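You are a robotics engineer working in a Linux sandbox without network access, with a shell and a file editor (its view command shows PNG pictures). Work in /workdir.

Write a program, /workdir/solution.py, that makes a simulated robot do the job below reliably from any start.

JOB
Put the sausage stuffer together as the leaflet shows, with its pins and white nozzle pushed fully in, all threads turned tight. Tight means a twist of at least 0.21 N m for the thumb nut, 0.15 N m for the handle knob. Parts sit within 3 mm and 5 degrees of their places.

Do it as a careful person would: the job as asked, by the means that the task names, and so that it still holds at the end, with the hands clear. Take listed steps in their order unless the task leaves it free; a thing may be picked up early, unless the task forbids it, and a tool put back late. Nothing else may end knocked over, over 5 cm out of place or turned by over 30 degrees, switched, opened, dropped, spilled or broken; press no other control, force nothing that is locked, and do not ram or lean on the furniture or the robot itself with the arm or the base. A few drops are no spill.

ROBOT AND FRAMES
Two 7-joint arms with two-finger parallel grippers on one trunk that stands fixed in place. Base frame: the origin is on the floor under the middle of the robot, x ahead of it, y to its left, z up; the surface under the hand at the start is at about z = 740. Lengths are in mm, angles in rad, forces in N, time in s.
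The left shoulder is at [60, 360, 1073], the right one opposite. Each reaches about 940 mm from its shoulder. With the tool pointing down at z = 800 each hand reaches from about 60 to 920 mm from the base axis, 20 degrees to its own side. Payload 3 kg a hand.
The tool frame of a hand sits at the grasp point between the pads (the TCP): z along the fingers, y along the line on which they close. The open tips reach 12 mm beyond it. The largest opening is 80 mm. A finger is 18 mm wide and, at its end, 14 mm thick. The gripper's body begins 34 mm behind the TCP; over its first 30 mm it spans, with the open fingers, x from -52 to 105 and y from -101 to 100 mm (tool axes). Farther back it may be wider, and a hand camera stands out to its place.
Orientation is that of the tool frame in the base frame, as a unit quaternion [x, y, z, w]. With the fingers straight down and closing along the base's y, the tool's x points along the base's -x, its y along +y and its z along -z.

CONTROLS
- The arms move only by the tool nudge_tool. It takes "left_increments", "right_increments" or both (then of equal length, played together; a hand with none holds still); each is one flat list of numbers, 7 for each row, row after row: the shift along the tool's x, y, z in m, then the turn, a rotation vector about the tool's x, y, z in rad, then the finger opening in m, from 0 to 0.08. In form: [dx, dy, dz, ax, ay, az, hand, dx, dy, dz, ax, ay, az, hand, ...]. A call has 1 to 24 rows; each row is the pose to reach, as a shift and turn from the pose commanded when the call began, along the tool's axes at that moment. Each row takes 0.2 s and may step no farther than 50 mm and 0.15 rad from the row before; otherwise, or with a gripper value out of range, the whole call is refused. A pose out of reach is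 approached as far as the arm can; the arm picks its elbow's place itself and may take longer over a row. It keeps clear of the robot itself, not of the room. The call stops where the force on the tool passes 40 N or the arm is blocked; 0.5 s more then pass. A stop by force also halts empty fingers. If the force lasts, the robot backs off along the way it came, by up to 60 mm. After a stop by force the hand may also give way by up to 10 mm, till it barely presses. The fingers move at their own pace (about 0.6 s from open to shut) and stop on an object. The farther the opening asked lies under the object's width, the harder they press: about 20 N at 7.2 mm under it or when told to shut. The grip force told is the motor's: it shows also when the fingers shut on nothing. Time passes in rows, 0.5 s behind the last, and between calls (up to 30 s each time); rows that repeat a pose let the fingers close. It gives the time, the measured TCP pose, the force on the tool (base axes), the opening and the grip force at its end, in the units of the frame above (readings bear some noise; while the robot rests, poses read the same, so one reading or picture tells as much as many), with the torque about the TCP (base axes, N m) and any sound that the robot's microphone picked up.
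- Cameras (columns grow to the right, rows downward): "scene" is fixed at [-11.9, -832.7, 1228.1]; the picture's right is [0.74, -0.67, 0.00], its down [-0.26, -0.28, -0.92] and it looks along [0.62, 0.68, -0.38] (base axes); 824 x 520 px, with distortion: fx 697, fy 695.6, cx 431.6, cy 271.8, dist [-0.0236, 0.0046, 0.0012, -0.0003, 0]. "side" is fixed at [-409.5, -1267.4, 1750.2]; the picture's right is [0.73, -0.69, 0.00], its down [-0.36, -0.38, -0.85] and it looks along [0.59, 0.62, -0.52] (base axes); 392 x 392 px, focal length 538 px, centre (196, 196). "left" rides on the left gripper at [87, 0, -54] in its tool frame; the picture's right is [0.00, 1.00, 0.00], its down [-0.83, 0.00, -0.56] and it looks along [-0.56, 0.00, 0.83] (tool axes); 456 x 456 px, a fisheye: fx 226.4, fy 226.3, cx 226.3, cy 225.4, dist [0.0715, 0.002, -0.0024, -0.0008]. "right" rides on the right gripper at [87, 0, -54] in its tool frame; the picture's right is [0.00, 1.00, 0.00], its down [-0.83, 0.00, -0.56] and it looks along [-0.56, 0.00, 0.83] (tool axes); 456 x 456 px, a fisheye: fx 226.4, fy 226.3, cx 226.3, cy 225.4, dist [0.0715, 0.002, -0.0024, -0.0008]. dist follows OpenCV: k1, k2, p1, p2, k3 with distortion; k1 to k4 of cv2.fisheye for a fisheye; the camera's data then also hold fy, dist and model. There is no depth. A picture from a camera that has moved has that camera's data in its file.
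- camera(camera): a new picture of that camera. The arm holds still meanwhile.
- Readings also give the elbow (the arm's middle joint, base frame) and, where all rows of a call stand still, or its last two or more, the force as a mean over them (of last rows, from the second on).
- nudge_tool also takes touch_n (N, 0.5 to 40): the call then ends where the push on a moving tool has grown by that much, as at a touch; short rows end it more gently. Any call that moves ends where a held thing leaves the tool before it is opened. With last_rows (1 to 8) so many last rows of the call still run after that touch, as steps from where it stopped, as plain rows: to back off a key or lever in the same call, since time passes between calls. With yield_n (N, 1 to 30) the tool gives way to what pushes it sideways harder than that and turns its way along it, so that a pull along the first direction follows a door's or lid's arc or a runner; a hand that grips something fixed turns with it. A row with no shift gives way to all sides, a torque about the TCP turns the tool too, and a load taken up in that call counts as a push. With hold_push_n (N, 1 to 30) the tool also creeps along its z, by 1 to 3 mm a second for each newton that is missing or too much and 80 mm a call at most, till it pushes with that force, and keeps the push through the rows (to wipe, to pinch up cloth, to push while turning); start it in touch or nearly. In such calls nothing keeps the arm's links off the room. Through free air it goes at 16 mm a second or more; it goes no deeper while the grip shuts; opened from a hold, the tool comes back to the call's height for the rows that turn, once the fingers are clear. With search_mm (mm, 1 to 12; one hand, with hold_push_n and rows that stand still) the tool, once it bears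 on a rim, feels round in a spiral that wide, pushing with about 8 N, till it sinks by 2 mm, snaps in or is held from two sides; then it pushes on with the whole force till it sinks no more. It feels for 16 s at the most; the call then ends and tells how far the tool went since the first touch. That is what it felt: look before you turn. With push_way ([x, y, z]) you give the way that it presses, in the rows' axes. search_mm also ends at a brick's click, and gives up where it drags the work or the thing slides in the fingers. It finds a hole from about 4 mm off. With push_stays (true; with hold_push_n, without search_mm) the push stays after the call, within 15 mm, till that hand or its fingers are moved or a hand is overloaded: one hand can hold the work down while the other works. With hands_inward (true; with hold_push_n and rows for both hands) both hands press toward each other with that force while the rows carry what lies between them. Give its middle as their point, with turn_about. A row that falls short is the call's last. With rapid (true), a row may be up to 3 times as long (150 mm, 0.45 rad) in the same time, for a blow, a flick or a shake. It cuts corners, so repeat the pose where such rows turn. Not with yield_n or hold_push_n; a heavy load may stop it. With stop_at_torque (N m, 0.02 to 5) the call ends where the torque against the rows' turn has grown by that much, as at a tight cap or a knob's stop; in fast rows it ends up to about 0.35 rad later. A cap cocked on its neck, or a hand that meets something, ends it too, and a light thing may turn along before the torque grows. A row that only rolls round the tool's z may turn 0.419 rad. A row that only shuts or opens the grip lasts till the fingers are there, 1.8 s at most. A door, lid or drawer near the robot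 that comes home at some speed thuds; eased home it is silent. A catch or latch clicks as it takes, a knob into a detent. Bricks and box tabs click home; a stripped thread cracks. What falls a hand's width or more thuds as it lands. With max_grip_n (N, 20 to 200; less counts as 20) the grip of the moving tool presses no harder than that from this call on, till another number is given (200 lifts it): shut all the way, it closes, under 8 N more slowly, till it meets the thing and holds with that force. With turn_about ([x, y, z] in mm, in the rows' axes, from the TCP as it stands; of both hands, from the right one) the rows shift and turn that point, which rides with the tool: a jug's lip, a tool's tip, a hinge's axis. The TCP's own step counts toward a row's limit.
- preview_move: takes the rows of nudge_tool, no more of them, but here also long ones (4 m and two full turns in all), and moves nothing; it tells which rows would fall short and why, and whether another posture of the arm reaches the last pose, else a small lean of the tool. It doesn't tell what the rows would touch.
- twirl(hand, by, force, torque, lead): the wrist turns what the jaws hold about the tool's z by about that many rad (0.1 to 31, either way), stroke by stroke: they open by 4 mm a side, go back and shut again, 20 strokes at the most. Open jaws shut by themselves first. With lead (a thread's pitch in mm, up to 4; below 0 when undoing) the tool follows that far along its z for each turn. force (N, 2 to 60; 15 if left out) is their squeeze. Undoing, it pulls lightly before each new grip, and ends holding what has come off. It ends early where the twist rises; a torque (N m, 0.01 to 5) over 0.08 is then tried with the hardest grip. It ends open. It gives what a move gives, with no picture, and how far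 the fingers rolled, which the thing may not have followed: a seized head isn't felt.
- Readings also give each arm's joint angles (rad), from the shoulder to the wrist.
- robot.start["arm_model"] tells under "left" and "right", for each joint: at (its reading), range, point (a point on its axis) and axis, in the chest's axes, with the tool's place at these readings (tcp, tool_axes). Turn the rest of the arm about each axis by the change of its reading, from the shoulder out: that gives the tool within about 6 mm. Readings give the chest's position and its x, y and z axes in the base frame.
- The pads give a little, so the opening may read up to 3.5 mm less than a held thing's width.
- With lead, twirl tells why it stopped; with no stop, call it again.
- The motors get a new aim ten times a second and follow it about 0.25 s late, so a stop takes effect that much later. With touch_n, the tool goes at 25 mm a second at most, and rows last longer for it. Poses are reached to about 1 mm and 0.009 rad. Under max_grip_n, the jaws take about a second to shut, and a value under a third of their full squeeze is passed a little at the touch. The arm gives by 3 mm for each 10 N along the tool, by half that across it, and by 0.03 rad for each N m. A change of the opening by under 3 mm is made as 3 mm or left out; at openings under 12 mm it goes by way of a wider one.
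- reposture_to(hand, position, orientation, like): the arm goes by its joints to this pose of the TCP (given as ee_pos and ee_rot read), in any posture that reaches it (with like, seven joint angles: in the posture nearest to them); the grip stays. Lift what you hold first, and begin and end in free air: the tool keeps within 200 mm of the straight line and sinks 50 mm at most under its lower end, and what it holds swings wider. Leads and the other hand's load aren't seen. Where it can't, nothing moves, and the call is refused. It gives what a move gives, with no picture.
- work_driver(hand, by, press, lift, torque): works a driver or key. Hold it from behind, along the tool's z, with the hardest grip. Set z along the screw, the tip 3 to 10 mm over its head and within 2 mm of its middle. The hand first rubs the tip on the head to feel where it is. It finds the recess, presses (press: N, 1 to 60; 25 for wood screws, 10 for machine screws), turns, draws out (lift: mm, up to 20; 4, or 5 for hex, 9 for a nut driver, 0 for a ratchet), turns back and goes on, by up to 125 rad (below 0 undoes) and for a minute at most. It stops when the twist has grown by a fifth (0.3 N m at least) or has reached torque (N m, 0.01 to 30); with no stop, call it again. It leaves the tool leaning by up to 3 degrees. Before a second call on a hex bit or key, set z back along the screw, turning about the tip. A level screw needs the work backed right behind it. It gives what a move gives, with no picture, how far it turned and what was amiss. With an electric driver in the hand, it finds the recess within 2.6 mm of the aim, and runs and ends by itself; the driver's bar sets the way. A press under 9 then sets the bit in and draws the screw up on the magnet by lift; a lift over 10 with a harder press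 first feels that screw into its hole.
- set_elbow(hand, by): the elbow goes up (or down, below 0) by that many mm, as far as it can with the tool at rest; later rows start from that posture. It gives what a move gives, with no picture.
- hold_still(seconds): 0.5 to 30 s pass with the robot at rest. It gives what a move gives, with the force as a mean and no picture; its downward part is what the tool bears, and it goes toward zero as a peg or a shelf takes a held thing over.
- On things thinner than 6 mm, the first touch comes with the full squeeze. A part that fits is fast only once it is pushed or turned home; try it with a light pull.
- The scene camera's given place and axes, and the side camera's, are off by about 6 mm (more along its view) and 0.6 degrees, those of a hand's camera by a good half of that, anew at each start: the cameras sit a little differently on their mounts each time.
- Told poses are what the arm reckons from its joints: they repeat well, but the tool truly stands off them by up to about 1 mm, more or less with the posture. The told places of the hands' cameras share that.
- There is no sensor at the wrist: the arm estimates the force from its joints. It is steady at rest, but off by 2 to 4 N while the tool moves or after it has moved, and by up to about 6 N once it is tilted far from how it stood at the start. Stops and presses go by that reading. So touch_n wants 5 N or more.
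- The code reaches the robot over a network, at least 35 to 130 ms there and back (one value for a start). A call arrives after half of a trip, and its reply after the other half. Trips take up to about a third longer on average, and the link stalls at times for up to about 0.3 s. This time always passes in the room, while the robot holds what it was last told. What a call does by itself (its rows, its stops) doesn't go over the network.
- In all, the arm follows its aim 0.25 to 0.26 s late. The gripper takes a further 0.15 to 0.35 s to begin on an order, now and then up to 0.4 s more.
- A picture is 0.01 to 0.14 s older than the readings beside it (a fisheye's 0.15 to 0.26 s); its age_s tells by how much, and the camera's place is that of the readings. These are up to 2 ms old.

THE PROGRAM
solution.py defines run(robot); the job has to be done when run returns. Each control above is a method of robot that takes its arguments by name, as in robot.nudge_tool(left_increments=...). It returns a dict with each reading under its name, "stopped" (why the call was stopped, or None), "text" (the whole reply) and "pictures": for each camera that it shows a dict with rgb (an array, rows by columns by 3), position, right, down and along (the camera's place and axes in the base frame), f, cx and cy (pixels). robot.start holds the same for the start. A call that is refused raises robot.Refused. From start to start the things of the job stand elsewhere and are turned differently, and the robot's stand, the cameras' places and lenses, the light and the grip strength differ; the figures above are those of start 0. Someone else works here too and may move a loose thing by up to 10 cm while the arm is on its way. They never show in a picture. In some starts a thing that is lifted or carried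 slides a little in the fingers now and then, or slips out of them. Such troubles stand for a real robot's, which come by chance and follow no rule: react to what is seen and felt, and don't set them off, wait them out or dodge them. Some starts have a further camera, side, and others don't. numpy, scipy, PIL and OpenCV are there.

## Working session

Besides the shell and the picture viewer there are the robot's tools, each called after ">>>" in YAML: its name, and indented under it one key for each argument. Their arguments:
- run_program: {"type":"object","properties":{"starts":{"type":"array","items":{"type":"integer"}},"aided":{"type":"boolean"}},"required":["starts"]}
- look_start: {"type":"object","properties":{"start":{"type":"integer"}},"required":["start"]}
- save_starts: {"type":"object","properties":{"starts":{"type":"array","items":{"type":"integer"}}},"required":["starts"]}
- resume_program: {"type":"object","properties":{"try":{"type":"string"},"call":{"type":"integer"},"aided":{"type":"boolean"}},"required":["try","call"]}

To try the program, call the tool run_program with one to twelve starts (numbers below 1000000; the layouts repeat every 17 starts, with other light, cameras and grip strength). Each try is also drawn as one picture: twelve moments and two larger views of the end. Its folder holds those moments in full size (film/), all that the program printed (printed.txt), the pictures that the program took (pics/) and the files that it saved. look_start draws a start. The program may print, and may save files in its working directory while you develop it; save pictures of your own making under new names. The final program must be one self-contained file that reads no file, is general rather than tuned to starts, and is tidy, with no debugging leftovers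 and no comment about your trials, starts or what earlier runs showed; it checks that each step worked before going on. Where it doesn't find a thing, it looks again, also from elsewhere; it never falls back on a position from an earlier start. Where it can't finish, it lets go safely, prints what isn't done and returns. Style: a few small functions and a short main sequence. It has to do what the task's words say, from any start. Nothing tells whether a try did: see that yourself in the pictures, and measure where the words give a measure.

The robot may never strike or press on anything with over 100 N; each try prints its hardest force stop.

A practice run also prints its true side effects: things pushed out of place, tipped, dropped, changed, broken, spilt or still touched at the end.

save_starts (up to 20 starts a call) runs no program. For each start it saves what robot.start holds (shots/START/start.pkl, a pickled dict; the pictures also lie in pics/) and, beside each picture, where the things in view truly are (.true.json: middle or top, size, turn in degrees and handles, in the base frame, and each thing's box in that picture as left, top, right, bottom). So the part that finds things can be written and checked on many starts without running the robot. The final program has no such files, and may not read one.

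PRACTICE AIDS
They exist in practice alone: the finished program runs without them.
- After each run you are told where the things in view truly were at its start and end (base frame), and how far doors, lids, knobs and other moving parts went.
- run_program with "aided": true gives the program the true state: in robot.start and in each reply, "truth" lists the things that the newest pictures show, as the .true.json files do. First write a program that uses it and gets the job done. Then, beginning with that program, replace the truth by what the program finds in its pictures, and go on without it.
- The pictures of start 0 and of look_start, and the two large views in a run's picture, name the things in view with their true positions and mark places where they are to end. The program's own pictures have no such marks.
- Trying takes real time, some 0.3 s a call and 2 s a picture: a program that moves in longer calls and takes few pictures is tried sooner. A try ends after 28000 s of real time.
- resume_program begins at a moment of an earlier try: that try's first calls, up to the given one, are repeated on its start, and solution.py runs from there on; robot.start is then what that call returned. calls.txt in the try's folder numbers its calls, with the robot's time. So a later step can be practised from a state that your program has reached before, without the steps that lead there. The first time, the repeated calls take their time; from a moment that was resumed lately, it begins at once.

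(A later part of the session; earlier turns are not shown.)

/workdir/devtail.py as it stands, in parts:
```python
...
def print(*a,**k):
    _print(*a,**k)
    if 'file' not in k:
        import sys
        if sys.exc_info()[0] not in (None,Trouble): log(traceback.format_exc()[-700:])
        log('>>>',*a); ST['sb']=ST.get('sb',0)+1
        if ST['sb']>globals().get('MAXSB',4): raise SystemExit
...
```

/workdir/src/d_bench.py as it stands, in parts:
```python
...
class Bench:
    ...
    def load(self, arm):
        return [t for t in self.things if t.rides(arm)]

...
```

```bash
cd /workdir; cat src/f_plan.py
```

```text
# ---------------------------------------------------------------- planning

Hold = collections.namedtuple("Hold", "cost arm grip place tool")
Move = collections.namedtuple("Move", "cost part pick put seat")
Drag = collections.namedtuple("Drag", "cost thing arm tool opening shift slack")
Strokes = collections.namedtuple("Strokes", "cost arm tool sweep steady")
MIDDLE = np.array([560, 0, TABLE])  # where both hands reach
DETOUR = 100  # the cost of having to put a part down once more


def cheapest(options):
    return min((o for o in options if o and o[0] < np.inf), key=lambda o: o[0], default=None)


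def discomfort(bench, arm, poses, opening, ignore=(), limit=np.inf):
    """The cost of going through these poses; infinite where the arm would not reach or would touch something."""
    cost = max(map(arm.effort, poses))
    for T in poses:
        room = bench.room(arm, T, opening, ignore, 20) if cost < limit else 0
        cost += (40 / room - 2) / len(poses) if room >= 3 else np.inf
    return cost


def lifting(T):
    return [shifted(T, UP * height) for height in (0, 25, 50)]


def holds(bench, part, place, pairs, motion=lifting, leans=(0,)):
    """For each pair of an arm and a grip that can, the easiest way to go through a motion with the part at a place."""
    spins = [place @ pose(yaw=yaw) for yaw in range(0, 360, PERIODS.get(part.kind, 15))]
    for arm, grip in pairs:
        best = Hold(np.inf, arm, grip, None, None)
        options = [(P, P @ grip.tool @ pose(pitch=lean), lean) for P in spins for lean in leans if (P @ grip.tool)[2, 2] < -0.4]
        for P, T, lean in sorted(options, key=lambda option: abs(option[2]) + arm.effort(option[1])):
            cost = abs(lean) + discomfort(bench, arm, motion(T), grip.opening, [part], best.cost - abs(lean))
            best = Hold(cost, arm, grip, P, T) if cost < best.cost else best
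        if best.cost < np.inf:
            yield best


def best_of(found, count):
    return sorted(found, key=lambda hold: hold.cost + hold.grip.cost)[:count]


def pairs_of(found):
    return {(hold.arm, hold.grip): hold for hold in found}


def pick_holds(bench, part, place=None, leans=(0,)):
    pairs = itertools.product(bench.arms, GRIPS[part.kind] + SPARE_GRIPS.get(part.kind, []))
    return holds(bench, part, part.pose if place is None else place, pairs, leans=leans)


def seat_holds(bench, seat):
    place = bench.base.pose @ seat.place

    def motion(T):
        poses = [shifted(T, place[:3, 2] * left) for left in np.linspace(seat.short, seat.stroke + 12, 3)]
        return poses + [poses[0] @ pose(yaw=yaw) for yaw in (30, 60) if seat.torque]

    return holds(bench, Thing(seat.kind, place), place, itertools.product(bench.arms, GRIPS[seat.kind]), motion)


def push_hold(bench, seat):
    place = bench.base.pose @ seat.place
    found = holds(bench, bench.seated(seat) or Thing(seat.kind, place), place, itertools.product(bench.arms, PUSH_GRIPS[seat.kind]))
    return cheapest(hold._replace(cost=hold.cost + hold.grip.cost) for hold in found)


def strokes(bench, seat):
    """How a nut is turned, or the knob while the other hand steadies the handle."""
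    base, grip, right, left = bench.base.pose, GRIPS[seat.kind][0], *bench.arms

    def option(arm, yaw, sweep, steady=None):
        T = base @ seat.place @ pose(UP * 6, yaw) @ grip.tool
        poses = [shifted(T, 45 * UP)] + [T @ pose(yaw=yaw) for yaw in np.linspace(0, sweep, 7)]
        cost = 90 / sweep + discomfort(bench, arm, poses, 40, [bench.seated(seat)])
        if steady:
            cost += discomfort(bench, steady[0], [steady[1], steady[1] @ pose(-45 * UP)], 44, bench.all("handle"))
            cost += np.inf if norm(arm.forearm(T)[:, None] - steady[0].forearm(steady[1]), axis=2).min() < 160 else 0
        return Strokes(cost, arm, T, sweep, steady)

    if seat.kind == "nut":
        return cheapest(option(arm, yaw, sweep) for arm in bench.arms for yaw in np.arange(0, 360, 22.5) for sweep in (135, 90))
    return cheapest(option(arm, end + yaw, sweep, (other, base @ pose(yaw=end) @ tool_pose((43, 0, 219), 180, 67)))
                    for arm, other in ((right, left), (left, right)) for end in (0, 180)
                    for yaw, sweep in ((45, 90), (45, 45), (22.5, 45), (0, 45)))


def is_open(bench, seat):
    """Whether the hands can do all that this seat needs."""
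    return any(seat_holds(bench, seat)) and (seat.kind != "pin" or push_hold(bench, seat)) and (not seat.torque or strokes(bench, seat))


def stages(bench, base_pose):
    """Each seat that is still empty, with the bench as it will be at its turn, less the loose parts."""
    base, placed = Thing("base", base_pose), []
    for seat in SEATS:
        if not bench.seated(seat):
            yield seat, bench.with_things([base, *placed, *bench.all("holder"), *bench.all("leaflet")])
        placed.append(Thing(seat.kind, seat.place, base))


def stage_of(bench, part):
    return next(stage for stage in stages(bench, bench.base.pose) if stage[0].kind == part.kind)


def direct(bench, part, seat):
    puts = pairs_of(seat_holds(bench, seat))
    return cheapest(Move(pick.cost + pick.grip.cost + puts[key].cost, part, pick, puts[key], seat)
                    for key, pick in pairs_of(holds(bench, part, part.pose, puts)).items())


def free_spots(bench, part, away):
    """Places on the table that are clear of other things, and well away from some points; the best first."""
    reach = part.model.half.min()
    spots = np.array(list(itertools.product(np.arange(bench.edge + reach + 20, 800, 25), range(-600, 360, 25), [TABLE + 10])))
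    gaps = [t.model.distance(apply(inv(t.pose), spots)) - (30 if t.model.half[2] > 40 else 0) for t in bench.things if t is not part]
    gaps = np.min(gaps + [norm(spots[:, :2] - point[:2], axis=1) - 190 for point in away], 0) - reach
    merit = np.where(gaps > 18, np.minimum(gaps, 90) - 0.1 * norm(spots - MIDDLE, axis=1), -np.inf)
    while merit.max() > -np.inf:
        spot = spots[merit.argmax()]
        merit[norm(spots - spot, axis=1) < 55] = -np.inf
        yield spot * [1, 1, 0]


def gap_round(bench, thing, place, most):
    """How near the thing would come to others at this place."""
    return gap_to([t for t in bench.things if not t.rides(thing) and t is not thing.on], thing.model, place, most)


def lies_free(bench, part, place):
    return apply(place, part.model.cloud)[:, 0].min() > bench.edge and gap_round(bench, part, place, 18) >= 18


def turning_holds(bench, part, rank):
    """The ways of holding the part in which it can be set down in a more usual rest than this one."""
    bare, middle = bench.with_things([Thing("base", pose())]), MIDDLE * [1, 1, 0]
    places = [shifted(T, middle) for rest in rests(part.kind)[:rank] for T in turnings(part.kind, rest, 90)]
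    return pairs_of(hold for place in places for hold in pick_holds(bare, part, place, (0, 13)))


def transfer(bench, part, away=(), held=None):
    """A move of the part to a place on the table from which it can go to its seat, or that is a step towards that."""
    (seat, later), now = stage_of(bench, part), rest_of(part.kind, part.pose)
    goals = [pairs_of(seat_holds(later, seat))] + [turning_holds(bench, part, rank + 1) for rank in range(now)]
    picks, both = pairs_of([held] if held else best_of(pick_holds(bench, part), 12)), later.with_things(later.things + bench.loose())

    def move_to(place, rank):
        leans = (0, 13, -13, 26, -26) if held else (0,) if rank == now else (0, 13)
        puts = pairs_of(holds(bench, part, place, picks, lambda T: lifting(shifted(T, UP * (3 if held else 0))), leans))
        move = cheapest(Move(put.cost + put.grip.cost + picks[key].cost, part, picks[key], put, None) for key, put in puts.items())
        onward = (hold.cost + hold.grip.cost + goals[rank][hold.arm, hold.grip].cost for hold in holds(both, part, place, goals[rank]))
        return move and move._replace(cost=move.cost + 2 * DETOUR * rank + min(onward, default=DETOUR + norm(place[:3, 3] - MIDDLE) / 10))

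    moves, spots = [], list(itertools.islice(free_spots(bench, part, away), 60 * bool(picks)))
    for rank, rest in enumerate(rests(part.kind)[:now + 1]):
        for spot in spots if rank == now or held or picks.keys() & turning_holds(bench, part, rank + 1).keys() else ():
            places = [shifted(T, spot) for T in turnings(part.kind, rest, 30)]
            moves.append(cheapest(move_to(place, rank) for place in places if lies_free(bench, part, place)))
            if sum(move.cost < 2 * DETOUR * rank + 45 for move in moves if move) >= 3:
                return cheapest(moves)
    return cheapest(moves)


def drag(bench, thing, contact, shift, slack, tilts=(0,), ignore=()):
    """The easiest way for closed fingers to come down at the contact, take up the slack and push the thing by the shift."""
    def option(arm, T):
        cost = discomfort(bench, arm, lifting(T), 0, ignore)
        cost += discomfort(bench, arm, [shifted(T, k * (shift + slack * unit(shift))) for k in (0.5, 1)], 0, [thing], 50 - cost)
        return Drag(cost, thing, arm, T, 0, shift, slack)

    return cheapest(option(arm, tool_pose(contact + UP * abs(tilt) / 10, heading(shift) + yaw, tilt))
                    for arm in bench.arms for yaw in range(0, 360, 15) for tilt in tilts)


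def slide(bench, part, hold, shift):
    """The move that slides a part by the shift in this hold."""
    poses = [shifted(hold.tool, shift / 2), *lifting(shifted(hold.tool, shift))]
    cost = hold.cost + hold.grip.cost + discomfort(bench, hold.arm, poses, hold.grip.opening, [part])
    return Drag(cost, part, hold.arm, hold.tool, hold.grip.opening, shift, 0)


def drag_free(bench, part, depth):
    """The first of so many drags that take a low part to where a hand can grip it."""
    later, others = stage_of(bench, part)[1], [t for t in bench.things if t is not part]
    middle, top = apply(part.pose, part.model.middle), apply(part.pose, part.model.cloud)[:, 2].max()
    gap = gap_round(bench, part, part.pose, 8) - 2
    pinches = best_of(holds(bench, part, part.pose, itertools.product(bench.arms, SLIDE_GRIPS.get(part.kind, []))), 6)

    def option(way, length):
        places = [shifted(part.pose, k * length * way) for k in (0.3, 0.6, 0.8, 1)]
        if min(gap_round(bench, part, P, 6) for P in places) >= gap and (depth > 1 or all(any(pick_holds(later, part, P)) for P in places[2:])):
            behind = next(k for k in range(200) if part.model.distance(apply(inv(part.pose), [middle - k * way]))[0] > 28)
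            contacts = [[*(middle - behind * way)[:2], TABLE + height] for height in (15, 31) if TABLE + height < top + 8]
            move = (cheapest(slide(bench, part, hold, length * way) for hold in pinches)
                    or cheapest(drag(bench, part, contact, length * way, 15, (0, 15, 28, -16, -28)) for contact in contacts))
            moved = Thing(part.kind, places[-1])
            return move and (depth == 1 or drag_free(bench.with_things(others + [moved]), moved, depth - 1)) and move

    for length in (35, 55, 80, 110, 145) if part.on is None and top < TABLE + 50 else ():
        move = cheapest(option(pose(yaw=heading(part.pose[:, 0]) + yaw)[:3, 0], length) for yaw in range(0, 360, 18))
        if move:
            return move


def in_the_way(bench, point, possible):
    """The loose part near a point that keeps something from being possible."""
    near = sorted(bench.loose(), key=lambda t: t.model.distance(apply(inv(t.pose), [point + UP * 60]))[0])[:6]
    for count in range(len(near)):
        for blocker in near[count:]:
            if possible(bench.with_things([t for t in bench.things if t is not blocker and t not in near[:count]])):
                return blocker


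def put_aside(bench, part, away, depth=3):
    """A move that takes the part away from these points, or that makes it possible to pick it."""
    if part and depth:
        return transfer(bench, part, away) or put_aside(
            bench, in_the_way(bench, part.pose[:3, 3], lambda fewer: part in fewer.things and any(pick_holds(fewer, part))),
            [*away, part.pose[:3, 3]], depth - 1) or drag_free(bench, part, 1) or drag_free(bench, part, 2)


def base_move(bench):
    """If some seat is out of reach: a move that clears the base's way, or the drag by its ring to a better place."""
    base = bench.base
    fixed = bench.with_things([t for t in bench.things if t not in bench.loose()])
    for shift in sorted(map(np.array, itertools.product(range(-270, 91, 30), range(-210, 211, 30), [0])), key=norm):
        path = [shifted(base.pose, k * shift) for k in np.linspace(0.25, 1, 4)]
        if shift.any() and (path[-1][0, 3] < bench.edge + 75 or min(gap_round(fixed, base, P, 12) for P in path) < 12):
            continue
        if all(is_open(later, seat) for seat, later in stages(bench, path[-1])):
            if not shift.any():
                return None
            contact = base.pose[:3, 3] + 24 * unit(shift) + UP * 29.5
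            dragging = functools.partial(drag, thing=base, contact=contact, shift=shift, slack=12, ignore=[base])
            blocker = next((t for t in bench.loose() if min(t.model.gap(base.model, inv(t.pose) @ P, 20) for P in path) < 20), None)
            blocker = blocker or not dragging(bench) and in_the_way(bench, contact, dragging)
            move = put_aside(bench, blocker, [P[:3, 3] for P in path]) if blocker else dragging(bench)
            if move:
                return move


def early_move(bench):
    """A move that rescues a part which the growing stuffer would hem in."""
    for part in bench.loose():
        if not any(pick_holds(stage_of(bench, part)[1], part)):
            move = put_aside(bench, part, [bench.base.pose[:3, 3]])
            if move:
                return move


def hand_over(bench, part):
    """The part's transfer; where the room for a good one is lacking, a move that makes such room."""
    def is_good(move):
        return move and move.cost < DETOUR

    move = transfer(bench, part)
    if move and not is_good(move) and rest_of(part.kind, part.pose) == 0:
        blocker = in_the_way(bench, MIDDLE, lambda fewer: part in fewer.things and is_good(transfer(fewer, part)))
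        return put_aside(bench, blocker, [MIDDLE]) or move
    return move


def seat_move(bench, seat):
    """The move that fills the seat, or one that prepares for that."""
    parts, middle = [t for t in bench.loose() if t.kind == seat.kind], bench.base.pose[:3, 3]
    if not is_open(bench, seat):
        place = (bench.base.pose @ seat.place)[:3, 3]
        return put_aside(bench, in_the_way(bench, place, lambda fewer: is_open(fewer, seat)), [middle, place])
    return (cheapest(direct(bench, part, seat) for part in parts) or cheapest(hand_over(bench, part) for part in parts)
            or cheapest(put_aside(bench, part, [middle]) for part in parts))


def next_move(bench, seat):
    move = base_move(bench) or early_move(bench) or seat_move(bench, seat)
    if not move:
        raise Trouble("no way to bring the %s to its place" % seat.kind)
    return move
```

```bash
cd /workdir; cat src/g_survey.py
```

```text
# ---------------------------------------------------------------- keeping track of the things

LOOKOUTS = {"right": [(520, -500), (520, -190), (760, -190), (740, -480)], "left": [(520, 310), (520, 50), (740, 60), (760, 310)]}
# From where the table is looked at, round by round, and how clearly a thing then has to show.
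OUTLOOKS = [(pose(), 0.66), (pose((-80, -80, 0), 50), 0.62), (pose((40, -100, 0), -50), 0.56)]
# How far off things may be: the base from near by, a part in its socket, a part that was just let go, and parts in the hand.
NEAR, PLAY, LET_GO = (4, 4, 0.7, 0.08, 0.08, 2), (1, 1, 0, 0, 0, 1), (1.5, 1.5, 3, 1, 1, 2)
HELD = {None: (2, 0.7, 2, 0.5, 2, 0.3), "barrel": (3, 0.7, 2, 1, 2, 5), **dict.fromkeys(("pin", "nut", "knob"), (1, 0.5, 1, 0.1, 0.2, 0.1))}


def shows(views, thing, things, least=0.45):
    """Whether the thing is to be seen where it is thought to be. A column that stands only mirrors its surroundings."""
    share, count = agreement(views, thing, things)
    colour = 0.4 if thing.kind == "column" and thing.on else colouring(views, thing, things)[0]
    return count > 15 and share + 0.3 * min(colour, 0.6) > least


def tour(bench, outlook):
    """Pictures from high above the whole table."""
    views = []
    for arm in bench.arms:
        bench.turn_to(arm, 80)
        for spot in LOOKOUTS[arm.side]:
            arm.move(arm.within_reach(pose((*spot, TABLE + 335)) @ outlook @ tool_pose((0, 0, 0), 0, -10)), step=40)
            views.append(bench.look(arm))
        if arm.wood is None:
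            arm.wood = table_tint(views[-4:])
            find_pads(views[-4:])
            fit(views[-4:], {}, [], (4, 2.5, 1.5), [arm])
    return views


def search(bench, thing, views, lost, least):
    """Looks all over the table for a lost thing in its usual rest."""
    known, before = [t for t in bench.things if not any(t.rides(other) for other in lost if other is not thing)], (thing.place, thing.on)
    find(thing, views, known)
    turn_right(views, thing, known)
    if thing is bench.base:
        fit(views, {thing: FLAT}, known, (4, 2.5, 1.5, 1.2), bench.arms)
    if shows(views, thing, known, least):
        return True
    thing.place, thing.on = before
    return False


def inspect(bench, part):
    """Close pictures of a part from three sides, as flat as there is room for."""
    middle, others = apply(part.pose, part.model.middle), [t for t in bench.things if t is not part]
    arm = min(bench.arms, key=lambda arm: norm(arm.shoulder - middle))
    bench.turn_to(arm, 80)

    def is_good(T):
        return arm.strain(T) < 1 and bench.room(arm, T, 80) > 25 and not hiders(others, apply(T, CAMERA), [middle + 5 * UP])

    for yaw in heading(middle - arm.shoulder) - 45 * arm.sign + np.array([-105, 0, 105]):
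        poses = [arm.within_reach(pose(middle, yaw + turn) @ tool_pose((-15 - part.model.radius, 0, height), 0, tilt))
                 for height in range(int(25 + part.model.radius), 400, 25) for tilt in (20, 0) for turn in (0, 25, -25)]
        yield bench.look_from(arm, next(filter(is_good, poses), poses[-1]))


def examine(bench, part):
    """Finds out from close by how a part lies that may have fallen. Tells whether it was made out."""
    views, before = list(inspect(bench, part)), part.pose
    fit(views, {part: FLAT}, bench.things, CLOSING_IN)
    if shows(views, part, bench.things, 0.78) or match(part, views, bench.things) > 0.4 or agreement(views, part, bench.things)[0] > 0.5:
        return True
    part.put(before)
    return False


def recover(bench, part, views, tried):
    """Examines the next two places where the views show the colours of a part that may lie anyhow."""
    before, most = (part.place, part.on), len(tried) + 2
    for guess in fallen_guesses(part, views, bench.things, np.maximum(TABLE_AREA, [(bench.edge or 370) - 25, -np.inf])):
        if len(tried) < most and all(norm((guess - other)[:2, 3]) > 50 + part.model.radius for other in tried):
            tried.append(guess)
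            part.put(guess)
            if examine(bench, part):
                return True
    part.place, part.on = before
    return False


def survey(bench):
    """Finds out where everything is, and looks again from elsewhere while something is missing."""
    views, lost, tried = [], [t for t in bench.things if t.on is None or t in bench.doubtful], collections.defaultdict(list)
    for outlook, least in OUTLOOKS:
        views += tour(bench, outlook)
        for thing in lost:
            fit(views, {thing: PLAY if thing.on else FLAT}, bench.things)
        lost = [t for t in lost if not shows(views, t, bench.things, least - (0.1 if t.on else 0))]
        for thing in list(lost):
            if search(bench, thing, views, lost, least):
                lost.remove(thing)
        for part in [t for t in lost if t.kind in GRIPS and (set(lost) <= bench.doubtful or outlook is OUTLOOKS[-1][0])]:
            if recover(bench, part, views, tried[part]):
                lost.remove(part)
        if not lost:
            break
    else:
        raise Trouble("cannot find the " + ", ".join(t.kind for t in lost))
    flat = [t for t in bench.things if t.on is None and not tried[t]]
    for thing in flat:
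        turn_right(views, thing, bench.things)
    fit(views, {t: FLAT for t in flat if t.kind != "leaflet"}, bench.things, (2, 1.5, 1.2), bench.arms)
    for part in bench.doubtful.intersection(flat):
        examine(bench, part)
    bench.doubtful.update(t for t in tried if tried[t])
    bench.edge = bench.edge or min(apply(t.pose, t.model.cloud)[:, 0].min() for t in bench.things)


def check_neighbours(bench, view):
    for thing in bench.things:
        if thing.on is None and thing.kind in GRIPS and norm((thing.pose - view.tool)[:2, 3]) < 200:
            colour, in_sight = colouring([view], thing, bench.things)
            if in_sight > 0.8 and colour < 0.08 and agreement([view], thing, bench.things, 3)[0] < 0.5:
                raise Trouble("the %s is no longer where it was" % thing.kind)


def turn_right(views, thing, things):
    """Tells the front of a thing from its back, by where its steel end shows."""
    if thing.on is None and thing.kind in LOOKALIKES:
        body, turns = copy.copy(thing), LOOKALIKES[thing.kind]
        body.model = Model(*(shape for shape in thing.model.shapes if shape.paint != "steel"))
        cover = [body if t is thing else t for t in things]
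        ends = [apply(thing.pose @ T, thing.model.painting("steel")[0]) for T in turns]
        ratings = [np.mean([(view.likeness(end, "steel") - 0.25) * view.sees(end, cover) for view in views]) for end in ends]
        thing.place = thing.place @ turns[np.argmax([ratings[0] + 0.02, *ratings[1:]])]
        fit(views, {thing: FLAT}, things, CLOSING_IN[1:])


def locate(bench, view, thing, from_above):
    """Takes a closer measure of a thing that stands on the table or on the holder."""
    fit([view], {thing.on or thing: FLAT}, bench.things, CLOSING_IN)
    if thing.on:
        fit([view], {thing: PLAY}, bench.things, (2, 1.5, 1.2))
    if from_above:
        turn_right([view], thing, bench.things)
    if not shows([view], thing, bench.things):
        raise Trouble("the %s is no longer where it was" % thing.kind)
    check_neighbours(bench, view)


def locate_held(bench, view, part):
    """Finds out how the part sits in the fingers, where it may have slid or swung."""
    def fitted(place):
        part.place = place
        fit([view], {part: HELD.get(part.kind, HELD[None])}, bench.things, CLOSING_IN[1:])
        return agreement([view], part, bench.things)[0]

    share = fitted(part.gripped)
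    drops = [pose(-view.tool[2, :3] * [depth, 0, depth]) for depth in range(-3, 30)]
    swings = [pose((x, 0, z), pitch=turn) for x, z, turn in itertools.product(range(-9, 10, 3), range(-3, 19, 3), range(-24, 25, 4))]
    for slides, within, margin in ((drops, 1.5, 0.06), (swings if share < 0.5 else [], 3, 0.15)):
        before = part.place
        try_places(part, [before] + [T @ before for T in slides], [view], bench.things, within)
        if part.place is not before and fitted(part.place) > share + margin:
            share, part.gripped = agreement([view], part, bench.things)[0], part.place
        else:
            part.place = before
    if part.on.width < 5 and not shows([view], part, bench.things):
        raise Trouble("the %s is not in the hand" % part.kind)


def locate_stuffer(bench, view, hosts, reaches=CLOSING_IN, least=0.62):
    """Takes a closer measure of the base and of some parts on it, as far as the view shows them well."""
    base, before = bench.base, {t: t.place for t in hosts}
    things = [t for t in bench.things if t.kind != "white nozzle" or t.on is not base or t in hosts]
    frame = [base] + [t for t in bench.all("column") if t.on is base]
    in_sight = sum(agreement([view], t, things)[1] for t in frame) > 120
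    base.place = pose((*base.place[:2, 3], TABLE), heading(base.place[:, 0])) if in_sight else base.place
    fit([view], {base: NEAR, **hosts} if in_sight else hosts, things, reaches)
    for host in hosts:
        if agreement([view], host, things)[0] < least:
            host.place = before[host]
    shares, counts = np.array([agreement([view], t, things) for t in frame]).T
    if in_sight and shares @ counts < 0.3 * counts.sum():
        raise Trouble("the base is no longer where it was")


def misplacement(bench, view, part):
    """How far a part on the base is seen to be off its ideal place, along its own axes."""
    bench.doubtful.add(part)
    locate_stuffer(bench, view, {part: LET_GO}, CLOSING_IN[1:], 0)
    if not shows([view], part, bench.things):
        raise Trouble("the %s is not in its place" % part.kind)
    off = untwist(inv(part.ideal) @ part.place)
    part.place = part.ideal @ twist(off * [1, 1, 1, 0, 0, 1])
    return off[:3]
```

```bash
cd /workdir; cat src/h_work.py src/i_main.py; cat devtail.py
```

```text
# ---------------------------------------------------------------- handling the parts

TWIST_DOUBT = 0.18  # N m by which the reading of a twist may be too high
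PECKS = [(0, 0), (0, 0), *(pose(yaw=yaw)[:2, 0] * radius for radius in (0.9, 1.8) for yaw in (0, 180, 90, 270, 45, 225, 135, 315))]


def take(bench, part, hold):
    """Picks a part up. Returns False if the closer look calls for another plan."""
    arm, grip = hold.arm, hold.grip
    bench.turn_to(arm, grip.opening)
    bench.doubtful.add(part)
    part.put(hold.place, part.on)
    goal = hold.tool
    for from_above in (True, False):
        locate(bench, bench.look_from_above(arm, goal, 150) if from_above else bench.look_from(arm, lifting(goal)[-1]), part, from_above)
        goal = part.pose @ grip.tool
        if min(bench.room(arm, T, grip.opening, [part]) for T in lifting(goal)) < 0 or arm.strain(goal) > 1.03:
            return False
    arm.move(shifted(goal, 30 * UP))
    if arm.feel(goal, UP, 8) > 3:
        raise Trouble("the fingers came down on something at the " + part.kind)
    arm.jaws(0)
    if abs(arm.width - grip.width) > 4:
        raise Trouble("the fingers missed the " + part.kind)
    part.gripped = pose((inv(arm.pose) @ goal)[:3, 3] * [1, 0, 1]) @ inv(grip.tool)
    part.place, part.on = part.gripped, arm
    arm.move(shifted(arm.pose, 50 * UP), step=12)
    return True


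def put_down(bench, part, hold, lay_as_usual):
    arm, lean = hold.arm, inv(hold.place @ hold.grip.tool) @ hold.tool

    def hovering(height):
        return shifted(hold.place, height * UP) @ inv(part.place) @ lean

    view = bench.look_from(arm, hovering(50))
    locate_held(bench, view, part)
    check_neighbours(bench, view)
    arm.move(hovering(20))
    if arm.feel(hovering(-2), UP, 6) > 12:
        raise Trouble("the %s came down on something" % part.kind)
    part.put(hold.place)
    arm.jaws(hold.grip.opening)
    arm.move(shifted(arm.pose, 50 * UP))
    if lay_as_usual:
        bench.doubtful.discard(part)
    elif not examine(bench, part):
        raise Trouble("the %s is no longer where it was" % part.kind)


def host_of(bench, seat):
    hosts = [t for t in bench.all(seat.host) if t.on is bench.base]
    return {t: PLAY for t in sorted(hosts, key=lambda t: norm((t.place - seat.place)[:2, 3]))[:1]}


def seat_frame(bench, seat):
    """The base's pose, corrected by how far the seat's host is off."""
    offs = [untwist(host.place @ inv(host.ideal)) * [1, 1, 0, 0, 0, 1] for host in host_of(bench, seat)]
    return bench.base.pose @ twist(sum(offs, np.zeros(6)))


def tool_for(bench, part, seat, left, aside=(0, 0)):
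    """The pose of the hand that leaves the part so far from home."""
    return seat_frame(bench, seat) @ part.ideal @ pose((*aside, left)) @ inv(part.place)


def measure(bench, view, part, seat, reaches=CLOSING_IN[2:]):
    locate_held(bench, view, part)
    locate_stuffer(bench, view, host_of(bench, seat), reaches)


def line_up(bench, part, seat):
    """Brings the part before its seat, with looks that show both. What goes over the rod hides it, unless held aside."""
    arm = part.on
    measure(bench, bench.look_from_above(arm, tool_for(bench, part, seat, seat.stroke + 12), 60), part, seat, CLOSING_IN)
    if seat.host == "plunger":
        sides = [tool_for(bench, part, seat, seat.stroke + 20) @ pose((0, y, 0)) for y in (-55, 55)]
        measure(bench, bench.look_from(arm, min(sides, key=lambda T: discomfort(bench, arm, [T], 0))), part, seat, CLOSING_IN)
    for left in (12, 5):
        home = tool_for(bench, part, seat, seat.short)
        if bench.room(arm, home, 0, [part]) < -2 or arm.strain(home) > 1.05:
            raise Trouble("the %s has slid too far in the fingers" % part.kind)
        measure(bench, bench.look_from(arm, tool_for(bench, part, seat, seat.stroke + left)), part, seat)


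def push_in(bench, part, seat):
    """Slides the part into its seat. Where it sticks: another look, and tries round about."""
    arm, left, way = part.on, seat.stroke + 2, (bench.base.pose @ seat.place)[:3, 2]
    for count, aside in enumerate(PECKS):
        arm.settle(tool_for(bench, part, seat, left + 3, aside), 0.25)
        left = seat.short - 3 + arm.feel(tool_for(bench, part, seat, seat.short - 3, aside), way)
        if left > seat.short + seat.slack and count % 2 == 0:
            measure(bench, bench.look(arm), part, seat)
            left = (inv(bench.base.pose @ part.ideal) @ part.pose)[2, 3]
        if left <= seat.short + seat.slack:
            return True
        arm.move(shifted(arm.pose, 3 * way))
    return False


def install(bench, part, hold, seat):
    arm, part.ideal, way = hold.arm, inv(bench.base.pose) @ hold.place, hold.place[:3, 2]
    line_up(bench, part, seat)
    legs = [seat._replace(short=33), seat._replace(host=None, stroke=28)] if seat.kind == "bar" else [seat]
    if not all(push_in(bench, part, leg) for leg in legs):
        arm.move(tool_for(bench, part, seat, seat.stroke + 10), step=10)
        raise Trouble("the %s does not go in" % part.kind)
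    place = inv(bench.base.pose) @ part.pose
    if seat.torque:
        arm.move(arm.pose @ pose(UP * PITCH / 6, 60))
    part.place, part.on = part.ideal @ pose((inv(part.ideal) @ place)[:3, 3]), bench.base
    arm.jaws(hold.grip.opening)
    arm.move(shifted(arm.pose, 35 * way if seat.kind == "pin" else 45 * UP))
    if misplacement(bench, bench.look(arm), part)[2] > seat.short + seat.slack + 1:
        raise Trouble("the %s is not in its place" % part.kind)


def push_home(bench, seat):
    """Grips a pin or the nozzle again and pushes it in, till it is seen to go no farther."""
    part, hold = bench.seated(seat), push_hold(bench, seat)
    if not hold:
        raise Trouble("no hand gets at the " + seat.kind)
    arm, planned, before = hold.arm, inv(bench.base.pose) @ hold.tool, np.inf
    bench.turn_to(arm, hold.grip.opening)
    for rise in (0, 0, 0, 1, -1, 2, 0):
        way = (bench.base.pose @ seat.place)[:3, 2]
        misplacement(bench, bench.look_from(arm, shifted(bench.base.pose @ planned, 10 * way + 40 * UP)), part)
        left = (inv(seat_frame(bench, seat) @ part.ideal) @ part.pose)[2, 3]
        if before - 1 < left < 4:
            return
        before, left = left, max(left, 0)
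        goal = shifted(seat_frame(bench, seat) @ planned, left * way)
        arm.move(shifted(goal, 25 * UP))
        if arm.feel(goal, UP, 8) > 3:
            raise Trouble("the fingers came down on something at the " + part.kind)
        arm.jaws(0)
        part.place = part.ideal @ pose(UP * max(arm.feel(shifted(goal, rise * UP - (left + 5) * way), way, 10) - 6, 0))
        arm.jaws(hold.grip.opening)
        arm.move(shifted(arm.pose, 25 * UP))
    raise Trouble("the %s does not go home" % seat.kind)


def holds_twist(arm, start, sweep, torque):
    """Grips again where the twirl stopped and turns on in small steps. Tells whether the twist came up to the torque,
    or the part stayed behind and forced the jaws apart, twice."""
    angle = (heading((inv(start) @ arm.pose)[:, 0]) + 10) % 45 - 10
    arm.move(start @ pose(yaw=angle))
    arm.jaws(0)
    snug, proofs = arm.width, 0
    for angle in np.arange(angle + 5, sweep + 12, 5):
        arm.move(start @ pose(yaw=angle))
        snug, proofs = min(snug, arm.width), proofs + (arm.twist > torque or arm.width > snug + 0.5)
        if proofs == 2:
            break
    arm.jaws(40)
    return proofs == 2


def tighten(bench, seat):
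    """Screws a nut or the knob down, stroke by stroke, and proves that it is tight."""
    part, plan = bench.seated(seat), strokes(bench, seat)
    if not plan:
        raise Trouble("no hand gets at the " + seat.kind)
    arm, planned = plan.arm, inv(bench.base.pose)
    bench.turn_to(arm, 44)
    locate_stuffer(bench, bench.look_from(arm, shifted(plan.tool, 45 * UP)), host_of(bench, seat))
    start = seat_frame(bench, seat) @ planned @ plan.tool
    if plan.steady:
        steady(bench, plan.steady[0], seat_frame(bench, seat) @ planned @ plan.steady[1])
        bench.travel(arm, shifted(start, 45 * UP))
    arm.feel(start, UP, 8)
    idle = []
    for _ in range(int(14 * 360 / plan.sweep)):
        idle.append(arm.twist)
        reply = arm.read(bench.robot.twirl(hand=arm.side, by=np.radians(plan.sweep), force=60, torque=seat.torque, lead=PITCH))
        arm.opening = 40
        if "twist" in (reply["stopped"] or "") and holds_twist(arm, start, plan.sweep, np.mean(idle) + seat.torque + TWIST_DOUBT):
            break
        arm.move(start)
    else:
        raise Trouble("the %s does not get tight" % seat.kind)
    arm.move(shifted(arm.pose, 45 * UP))
    if plan.steady:
        plan.steady[0].jaws(44)
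        plan.steady[0].move(plan.steady[0].pose @ pose(-45 * UP))
    part.place = part.ideal
    if misplacement(bench, bench.look(arm), part)[2] > 3:
        raise Trouble("the %s is tight before it is down" % seat.kind)
    if plan.steady:
        let_go(bench)


def steady(bench, arm, goal):
    """Takes hold of the handle, so that the plunger does not turn with the knob."""
    bench.turn_to(arm, 44)
    bench.travel(arm, goal @ pose(-45 * UP))
    if arm.feel(goal, -goal[:3, 2], 8) > 4:
        raise Trouble("the fingers did not get round the handle")
    arm.jaws(0)


def shove(bench, move):
    """Drags a thing over the table, before the closed fingers or between them."""
    arm, thing, planned, way = move.arm, move.thing, inv(move.thing.pose), unit(move.shift)
    bench.turn_to(arm, 50)
    locate(bench, bench.look_from_above(arm, move.tool, 150), thing, True)
    goal = shifted(move.tool, (thing.pose @ planned @ move.tool - move.tool)[:3, 3] * [1, 1, 0])
    arm.jaws(move.opening)
    bench.travel(arm, shifted(goal, 50 * UP))
    if arm.feel(goal, UP, 8) > 4:
        raise Trouble("the fingers came down on something at the " + thing.kind)
    arm.jaws(0)
    arm.follow(*(shifted(goal, 3 * UP + reach * way) for reach in (20, norm(move.shift) + move.slack)), step=5)
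    thing.put(shifted(thing.pose, max((arm.pose - goal)[:3, 3] @ way - move.slack, 0) * way))
    arm.jaws(move.opening)
    arm.move(shifted(arm.pose, -5 * way))
    arm.move(shifted(arm.pose, 50 * UP))
    survey(bench)


def set_aside(bench, part):
    """Puts a held part down on the table, or at worst on whatever is under it."""
    arm = part.on
    move = transfer(bench, part, held=Hold(0, arm, Grip(inv(part.place), arm.width), None, None))
    if move:
        return put_down(bench, part, move.put, False)
    arm.feel(shifted(arm.pose, (TABLE - arm.pose[2, 3]) * UP), UP)
    part.put(part.pose)


def let_go(bench):
    """Puts down what a hand still holds, and parks the arms."""
    for arm in bench.arms:
        for part in bench.load(arm):
            arm.jaws(0)
            if arm.width > 5 or shows([bench.look(arm)], part, bench.things):
                set_aside(bench, part)
            else:
                part.put(shifted(part.pose, -1000 * UP))
        if arm.opening == 0 and arm.width > 2:
            arm.jaws(min(arm.width + 15, 80))
        if arm.pose[2, 3] < TABLE + 300:
            arm.follow(arm.pose @ pose(-40 * UP), step=20)
    for arm in sorted(bench.arms, key=lambda arm: -arm.pose[2, 3]):
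        bench.park(arm)


# ---------------------------------------------------------------- the job

def fill(bench, seat):
    """Does one step of the leaflet, with whatever has to be moved for it first."""
    for _ in range(12):
        if bench.seated(seat):
            break
        move = next_move(bench, seat)
        if isinstance(move, Drag):
            shove(bench, move)
        elif take(bench, move.part, move.pick):
            if move.seat:
                install(bench, move.part, move.put, seat)
            else:
                put_down(bench, move.part, move.put, rest_of(move.part.kind, move.pick.place) == 0)
    else:
        raise Trouble("no way to bring the %s to its place" % seat.kind)
    if seat.short > 5:
        (tighten if seat.torque else push_home)(bench, seat)
    bench.seated(seat).done = True
    bench.doubtful.discard(bench.seated(seat))


def assemble(bench):
    let_go(bench)
    survey(bench)
    for seat in bench.undone():
        fill(bench, seat)
    push_home(bench, next(seat for seat in SEATS if seat.kind == "white nozzle"))
    let_go(bench)


def attempt(work, *arguments):
    try:
        work(*arguments)
        return True
    except Exception as trouble:
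        print("Setback:", trouble)
        return False


def run(robot):
    bench = Bench(robot)
    if any(attempt(assemble, bench) for _ in range(16)):
        print("The stuffer is put together.")
    else:
        attempt(let_go, bench)
        print("Not done:", ", ".join(seat.kind for seat in bench.undone()) or "the last check of the white nozzle")
# development wrapper: logs, overlays, resume
import pickle,time,traceback,os
exec(open('/workdir/layouts.py').read())
exec('def overlay'+open('/workdir/dev.py').read().split('def overlay')[1].split("exec(open")[0])
np.set_printoptions(precision=1,suppress=True,linewidth=250,floatmode='fixed')
LOG=open('log.txt','w'); ST={'n':0,'truth':[],'t0':time.time(),'clock':0}
def log(*a): print(ST['n'],*a,file=LOG,flush=True)
def xyz(T): return np.r_[T[:3,3],np.degrees(untwist(T)[3:])]
class Counting:
    def __init__(s,r): s.r=r; s.start=r.start; s.Refused=r.Refused
    def __getattr__(s,k):
        f=getattr(s.r,k)
        def g(**kw):
            ST['c']=ST.get('c',0)+1
            if ST['c']>globals().get('MAXCALLS',2000) or time.time()-ST.setdefault('t1',time.time())>globals().get('MAXT',6000): log('WATCHDOG'); raise SystemExit
            r=f(**kw); ST['n']+=1; ST['clock']=r.get('clock',ST['clock'])
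            if r.get('left_elbow') is not None and r['left_elbow'][1]>ST.get('el',400): ST['el']=r['left_elbow'][1]+10; log('   ELBOW',r['left_elbow'],r['left_ee_pos'])
            if r.get('truth'): ST['truth']=r['truth']; ST['all']=ST.get('all',[])+(r['truth'] if k=='camera' else [])
            L=[l for l in r['text'].split('\n') if l and not any(l.startswith(p) for p in('left_','right_','chest','clock','truth'))]
            t=' | '.join(L)
            if k=='twirl':
                if r['stopped']: log('   twirl',r['stopped'][:90])
            elif (r.get('stopped') and 'as much as was asked' not in t) or any(w in t for w in('sound','heard','short','reach','thud')): log('   !!',k,t[:260])
            return r
        return g
def true_err(t,TR=None):
    c=apply(t.pose,t.model.middle); o=[u for u in TR or ST['truth'] if NAMES.get(u['name'])==t.kind]
    if not o: return ''
    u=min(o,key=lambda u:norm(c-u['centre'])); return 'true-est %s yaw %s tilt %s'%(np.round(u['centre']-c),u['yaw'],u['tilt'])
def snap(b,v,show,name): cv2.imwrite(f"o{ST['n']:04d}_{name.replace(' ','_')}.jpg",overlay(v,show,b.things,size=640,full=True))
def q(b,V,t): a=agreement(V,t,b.things); return 'agr %.2f/%d col %.2f'%(*a,colouring(V,t,b.things)[0])
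def wrap_(name,after=None,before=None):
    f=globals()[name]
    def g(*a,**k):
        x=before(*a,**k) if before else None; r=None
        try: r=f(*a,**k); return r
        finally:
            if after:
                try: after(x,r,*a,**k)
                except Exception as e: log('   (log error)',name,repr(e))
    globals()[name]=g
def _nm(x,m,b,seat):
    if isinstance(m,Drag): log('PLAN drag',m.thing.kind,m.arm.side,m.shift[:2],'cost %.0f'%m.cost)
    elif m: log('PLAN',m.part.kind,'SEAT' if m.seat else 'to %s'%m.put.place[:2,3].round(),m.pick.arm.side,'from',m.part.pose[:2,3].round(),'grip',(GRIPS[m.part.kind]+SPARE_GRIPS.get(m.part.kind,[])).index(m.pick.grip),'cost %.0f'%m.cost,'t %.0f/%.0f'%(ST['clock'],time.time()-ST['t0']))
wrap_('next_move',_nm)
wrap_('locate',lambda p,r,b,v,t,hi:(log('  locate',t.kind,xyz(inv(p)@t.pose)[[0,1,2,5]],q(b,[v],t),true_err(t)),snap(b,v,[u for u in b.things if u.rides(t)],'loc'+t.kind)),lambda b,v,t,hi:(save(b,v,'l'),t.pose)[1])
wrap_('locate_held',lambda p,r,b,v,t:(log('  held'+(' SLID %s'%xyz(t.gripped@inv(p)) if t.gripped is not p else ''),xyz(t.place@inv(t.gripped)),q(b,[v],t),true_err(t)),snap(b,v,[t],'held'+t.kind)),lambda b,v,t:(setattr(t,'place',t.gripped),save(b,v,'h'),t.gripped)[2])
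def _ls(p,r,b,v,loose,*a):
    G=[t for t in b.things if t.rides(b.base)]; s,c=np.array([agreement([v],t,b.things) for t in G]).T
    log('  stuffer',xyz(inv(p)@b.base.pose)[[0,1,2,5]],'agr %.2f/%d'%(s@c/max(c.sum(),1),c.sum()),*['%s %s %s'%(t.kind,xyz(inv(t.ideal)@t.place),q(b,[v],t)) for t in loose])
    snap(b,v,G+b.load(v.arm),'stuffer')
wrap_('locate_stuffer',_ls,lambda b,*a:b.base.pose)
def rel_truth(b,kinds):
    B=[u for u in ST['truth'] if u['name']=='stuffer base']
    if not B: return
    P=pose((*B[0]['centre'][:2],740),B[0]['yaw'])@pose((0,4,0))
    log('  TRUE',*['%s %s y%d t%d z%s;'%(NAMES[u['name']],apply(inv(P),u['centre']),wrap(u['yaw']-B[0]['yaw']),u['tilt'],u['foot_top_z'][0]-740) for u in ST['truth'] if NAMES.get(u['name']) in kinds and norm(apply(inv(P),u['centre'])[:2])<135])
wrap_('misplacement',lambda x,r,b,v,t:rel_truth(b,{t.kind,'barrel'} if t.kind in('white nozzle','plunger') else {t.kind}),lambda b,v,t:save(b,v,'m'))
def _survey(x,r,b):
    log('SURVEY done t %.0f/%.0f'%(ST['clock'],time.time()-ST['t0']),*[np.r_[a.mount[:3],np.degrees(a.mount[3:])] for a in b.arms])
    pickle.dump([dict(side=v.arm.side,tool=v.tool,opening=v.opening,pic=v.lens,tag='survey') for v in ST['tour']],open(f"views{ST['n']}.pkl",'wb')); save(b)
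def _tour(x,r,b,d): ST['tour']=ST['tour']+r
wrap_('tour',_tour)
wrap_('survey',_survey,lambda b:ST.update(tour=[],all=[]))
wrap_('search',lambda p,r,b,t,V,lost,th:(not r or len(V)>8 or b.edge) and log('  search',t.kind,r,t.pose[:3,3],'up %.2f'%t.pose[2,2],q(b,V,t),true_err(t,ST['all'])))
def _ex(p,r,b,t):
    log('  examine',t.kind,r,'at',apply(t.pose,t.model.middle),'tip %.0f'%np.degrees(np.arccos(np.clip(t.pose[2,2],-1,1))),ST.pop('fill',''),q(b,ST['iv'],t),true_err(t))
    pickle.dump([dict(side=v.arm.side,tool=v.tool,opening=v.opening,pic=v.lens,truth=ST['truth']) for v in ST['iv']],open(f"iv{ST['n']}.pkl",'wb')); save(b,None,'e')
wrap_('examine',_ex)
wrap_('match',lambda p,r,*a:ST.update(fill='fill %.2f'%r))
_insp=inspect
def inspect(b,t): ST['iv']=list(_insp(b,t)); return ST['iv']
wrap_('take',lambda x,r,b,t,h:log('  take',r,'width',h.arm.width))
wrap_('holds_twist',lambda x,r,a,s,sw,tq:log('  twist',r,'need %.2f'%tq,ST['tq']),lambda *a:ST.update(tq=[]))
_mv=Arm.move
def mv(s,*a,**k): _mv(s,*a,**k); ST.get('tq',[]).append((round(float(s.twist),2),s.width))
Arm.move=mv
_feel=Arm.feel
def feel(s,goal,way,force=7):
    r=_feel(s,goal,way,force); log('  feel left %.1f'%r,'touch' if s.reply['stopped'] else 'free','F',np.array(s.reply[s.side+'_force'])); return r
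Arm.feel=feel
_unw=Arm.unwind
def unw(s): log('  unwind',s.side); _unw(s)
Arm.unwind=unw
def save(b,v=None,name='s'):
    idx=lambda o: None if o is None else (o.side if isinstance(o,Arm) else b.things.index(o))
    pickle.dump(dict(**({'view':dict(side=v.arm.side,tool=v.tool,opening=v.opening,pic=v.lens),'truth':ST['truth']} if v else {'truth':ST.get('all',[])[-200:]}),doubtful=[idx(t) for t in b.doubtful],done=[t.done for t in b.things],n=ST['n'],k=ST.get('k',0),edge=b.edge,model=b.robot.start['arm_model'],things=[(t.kind,t.place,idx(t.on),t.ideal) for t in b.things],arms=[(a.mount,a.opening) for a in b.arms],wood=[a.wood for a in b.arms]),open(f"{name}{ST['n']}.pkl",'wb'))
def restore(b,s):
    b.things=[Thing(k,p) for k,p,_,_ in s['things']]; b.edge=s['edge']
    for t,(_,_,o,i) in zip(b.things,s['things']): t.ideal=i; t.on=None if o is None else (b.things[o] if isinstance(o,int) else b.arms[o=='left'])
    for a,(m,o),w in zip(b.arms,s['arms'],s.get('wood') or pickle.load(open(os.path.dirname(RESUME)+'/wood.pkl','rb'))): a.mount,a.opening,a.wood=m,o,w
    for seat in SEATS[:s['k']]:
        if b.seated(seat): b.seated(seat).done=True
    b.doubtful={b.things[i] for i in s.get('doubtful',[])}
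_fill=fill
def fill(b,seat):
    k=[s is seat for s in SEATS].index(True)
    ST['k']=k; log('STEP',k,seat.kind); save(b)
    if k>=globals().get('STOP',99): raise SystemExit
    _fill(b,seat)
_print=print
def print(*a,**k):
    _print(*a,**k)
    if 'file' not in k:
        import sys
        if sys.exc_info()[0] not in (None,Trouble): log(traceback.format_exc()[-700:])
        log('>>>',*a); ST['sb']=ST.get('sb',0)+1
        if ST['sb']>globals().get('MAXSB',4): raise SystemExit
_run=run
def run(robot):
    global let_go,survey
    R=Counting(robot)
    R.start.setdefault('arm_model',pickle.load(open('/workdir/shots/0/start.pkl','rb'))['arm_model'])
    if globals().get('RESUME'):
        s=pickle.load(open(RESUME,'rb')); ST['n']=s['n']; ST['skip']=s['k']; R.start.setdefault('arm_model',s['model'])
        init=Bench.__init__
        def new(b,r): init(b,r); restore(b,s)
        Bench.__init__=new; lg,sv=let_go,survey
        def first(b): global let_go,survey; let_go,survey=lg,sv
        let_go,survey=(lambda b:None),first
    try: globals().get('experiment',_run)(R)
    except SystemExit: log('EXIT')
    except Exception: log(traceback.format_exc()); _print('CRASH',traceback.format_exc()[-300:])
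    import resource; log('END t %.0f/%.0f cpu %.0f mem %d'%(ST['clock'],time.time()-ST['t0'],time.process_time(),resource.getrusage(0).ru_maxrss/1000))
```

```bash
cd /workdir; grep -n -E "ELBOW|blocked|>>>|PLAN" runs/063_start1/log.txt | cut -c1-220 | head -40; echo; grep -n -E "ELBOW|blocked|>>>" runs/063_start0/log.txt | cut -c1-220 | head -20; ls runs/063_start1 | head -30; cat runs/063_start1/calls.txt | tail -5 | cut -c1-300
```

```text
23:142 PLAN knob to [560.0 362.0] left from [ 441.0 -245.0] grip 7 cost 224 t 251/281
29:158    ELBOW [250.1, 426.0, 1331.0] [559.3, 347.5, 807.0]
30:158    !! nudge_tool left joints allow a turn about the tool's z of: [2.793, -4.363] | the left forearm leant on something, up to 14 N | stops so far: 1 | stopped in row 7 (left hand): the arm was blocked (forearm on 
31:158 TROUBLE the left arm stopped: stopped in row 7 (left hand): the arm was blocked (forearm on something outside); the commanded pose is now the measured one
33:163    !! nudge_tool left joints allow a turn about the tool's z of: [2.793, -4.363] | the left forearm leant on something, up to 31 N | stops so far: 2 | stopped in row 2 (left hand): the arm was blocked; the command
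34:163 TROUBLE the left arm stopped: stopped in row 2 (left hand): the arm was blocked; the commanded pose is now the measured one
37:172    !! nudge_tool left joints allow a turn about the tool's z of: [2.618, -4.538] | the left forearm leant on something, up to 22 N | stops so far: 3 | stopped in row 4 (left hand): the arm was blocked (forearm on 
39:172 TROUBLE the left arm stopped: stopped in row 4 (left hand): the arm was blocked (forearm on something outside); the commanded pose is now the measured one
40:200    !! nudge_tool left joints allow a turn about the tool's z of: [3.491, -2.618] | the left forearm leant on something, up to 37 N | stops so far: 4 | stopped in row 9 (left hand): the arm was blocked (forearm on 
43:200 TROUBLE the left arm stopped: stopped in row 9 (left hand): the arm was blocked (forearm on something outside); the commanded pose is now the measured one
45:201    !! nudge_tool left joints allow a turn about the tool's z of: [3.491, -2.618] | the left forearm leant on something, up to 23 N | stops so far: 5 | stopped in row 3 (left hand): the arm was blocked; the command
67:<run_path>.Trouble: the left arm stopped: stopped in row 3 (left hand): the arm was blocked; the commanded pose is now the measured one

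13:92    ELBOW [289.0, 415.0, 1299.9] [764.7, 394.2, 1049.6]
14:92    !! nudge_tool left joints allow a turn about the tool's z of: [1.745, -4.363] | the left forearm leant on something, up to 22 N | stops so far: 1 | stopped in row 20 (left hand): the arm was blocked (forearm on 
17:92 TROUBLE the left arm stopped: stopped in row 20 (left hand): the arm was blocked (forearm on something outside); the commanded pose is now the measured one
19:119    !! nudge_tool left joints allow a turn about the tool's z of: [2.094, -4.014] | the left forearm leant on something, up to 25 N | stops so far: 2 | stopped in row 19 (left hand): the arm was blocked (forearm on
22:119 TROUBLE the left arm stopped: stopped in row 19 (left hand): the arm was blocked (forearm on something outside); the commanded pose is now the measured one
24:146    !! nudge_tool left joints allow a turn about the tool's z of: [2.269, -3.84] | the left forearm leant on something, up to 47 N | hardest press of base, trunk or arm so far: 47 N | stops so far: 3 | stopped in r
27:146 TROUBLE the left arm stopped: stopped in row 17 (left hand): the arm was blocked (forearm on something outside); the commanded pose is now the measured one
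calls.txt
e142.pkl
e172.pkl
e200.pkl
e83.pkl
film
film.png
h162.pkl
h167.pkl
iv142.pkl
iv172.pkl
iv200.pkl
iv83.pkl
l149.pkl
l152.pkl
l31.pkl
l34.pkl
l89.pkl
l92.pkl
log.txt
o0031_loccover.jpg
o0034_loccover.jpg
o0089_locknob.jpg
o0092_locknob.jpg
o0149_locknob.jpg
o0152_locknob.jpg
o0162_heldknob.jpg
o0167_heldknob.jpg
pics
printed.txt
197 349.2 s nudge_tool
198 350.4 s hold_still
199 350.5 s camera
200 356.5 s nudge_tool
201 357.6 s nudge_tool
```

```bash
cd /workdir; grep -h "ELBOW" runs/058_*/log.txt runs/055_*/log.txt | cut -c1-200 | head -40; python - <<'E'
import pickle
s=pickle.load(open('shots/0/start.pkl','rb'))
print(s['arm_model']['left'])
E
```

```text
690    ELBOW [238.1, 414.0, 1341.1] [679.5, 280.6, 1074.5]
123    ELBOW [308.0, 404.0, 1281.0] [763.4, 263.3, 1040.2]
126    ELBOW [325.0, 416.9, 1255.9] [763.4, 261.1, 940.8]
410    ELBOW [240.0, 421.9, 1338.1] [677.4, 271.0, 1075.3]
131    ELBOW [237.9, 415.1, 1341.2] [679.3, 280.5, 1074.8]
231    ELBOW [326.0, 417.8, 1254.1] [712.6, 170.8, 941.3]
218    ELBOW [335.0, 403.0, 1244.0] [734.6, 27.8, 1040.1]
270    ELBOW [224.1, 418.9, 1348.8] [680.8, 330.6, 1248.6]
389    ELBOW [272.0, 403.0, 1316.9] [541.4, 147.1, 840.4]
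408    ELBOW [224.1, 419.0, 1348.9] [680.3, 329.8, 1249.9]
204    ELBOW [216.9, 404.9, 1356.1] [680.5, 330.3, 1250.1]
687    ELBOW [265.0, 424.1, 1319.2] [653.1, 258.2, 904.2]
497    ELBOW [240.1, 425.9, 1337.0] [679.3, 280.0, 1074.4]
172    ELBOW [374.9, 427.0, 1125.8] [842.7, 427.5, 758.6]
407    ELBOW [239.1, 414.0, 1341.1] [681.1, 279.9, 1074.2]
{'at': [-0.01309, -0.10751, 0.06213, 2.18742, 0.00733, 1.06168, 0.04573], 'range': [[-2.86234, 2.86234], [-1.72788, 1.72788], [-2.86234, 2.86234], [0.10472, 3.03687], [-2.86234, 2.86234], [-0.57596, 3.12414], [-3.64774, 2.07694]], 'point': [[60.0, 360.0, 0.0], [60.0, 360.0, 0.0], [26.1, 359.6, 314.2], [108.0, 355.5, 323.0], [483.1, 338.1, 207.8], [483.1, 338.1, 207.8], [571.0, 334.1, 100.8]], 'axis': [[0.0, 0.0, -1.0], [-0.0132, 0.9999, 0.0], [0.1074, 0.0014, -0.9942], [0.0485, 0.9988, 0.0067], [-0.8722, 0.0391, 0.4875], [0.0449, 0.999, 0.0002], [0.0001, -0.0002, 1.0]], 'slides': [False, False, False, False, False, False, False], 'tcp': [571.0, 334.2, 0.8], 'tool_axes': [[-1.0, -0.0008, 0.0001], [-0.0008, 1.0, 0.0002], [-0.0001, 0.0002, -1.0]]}
```

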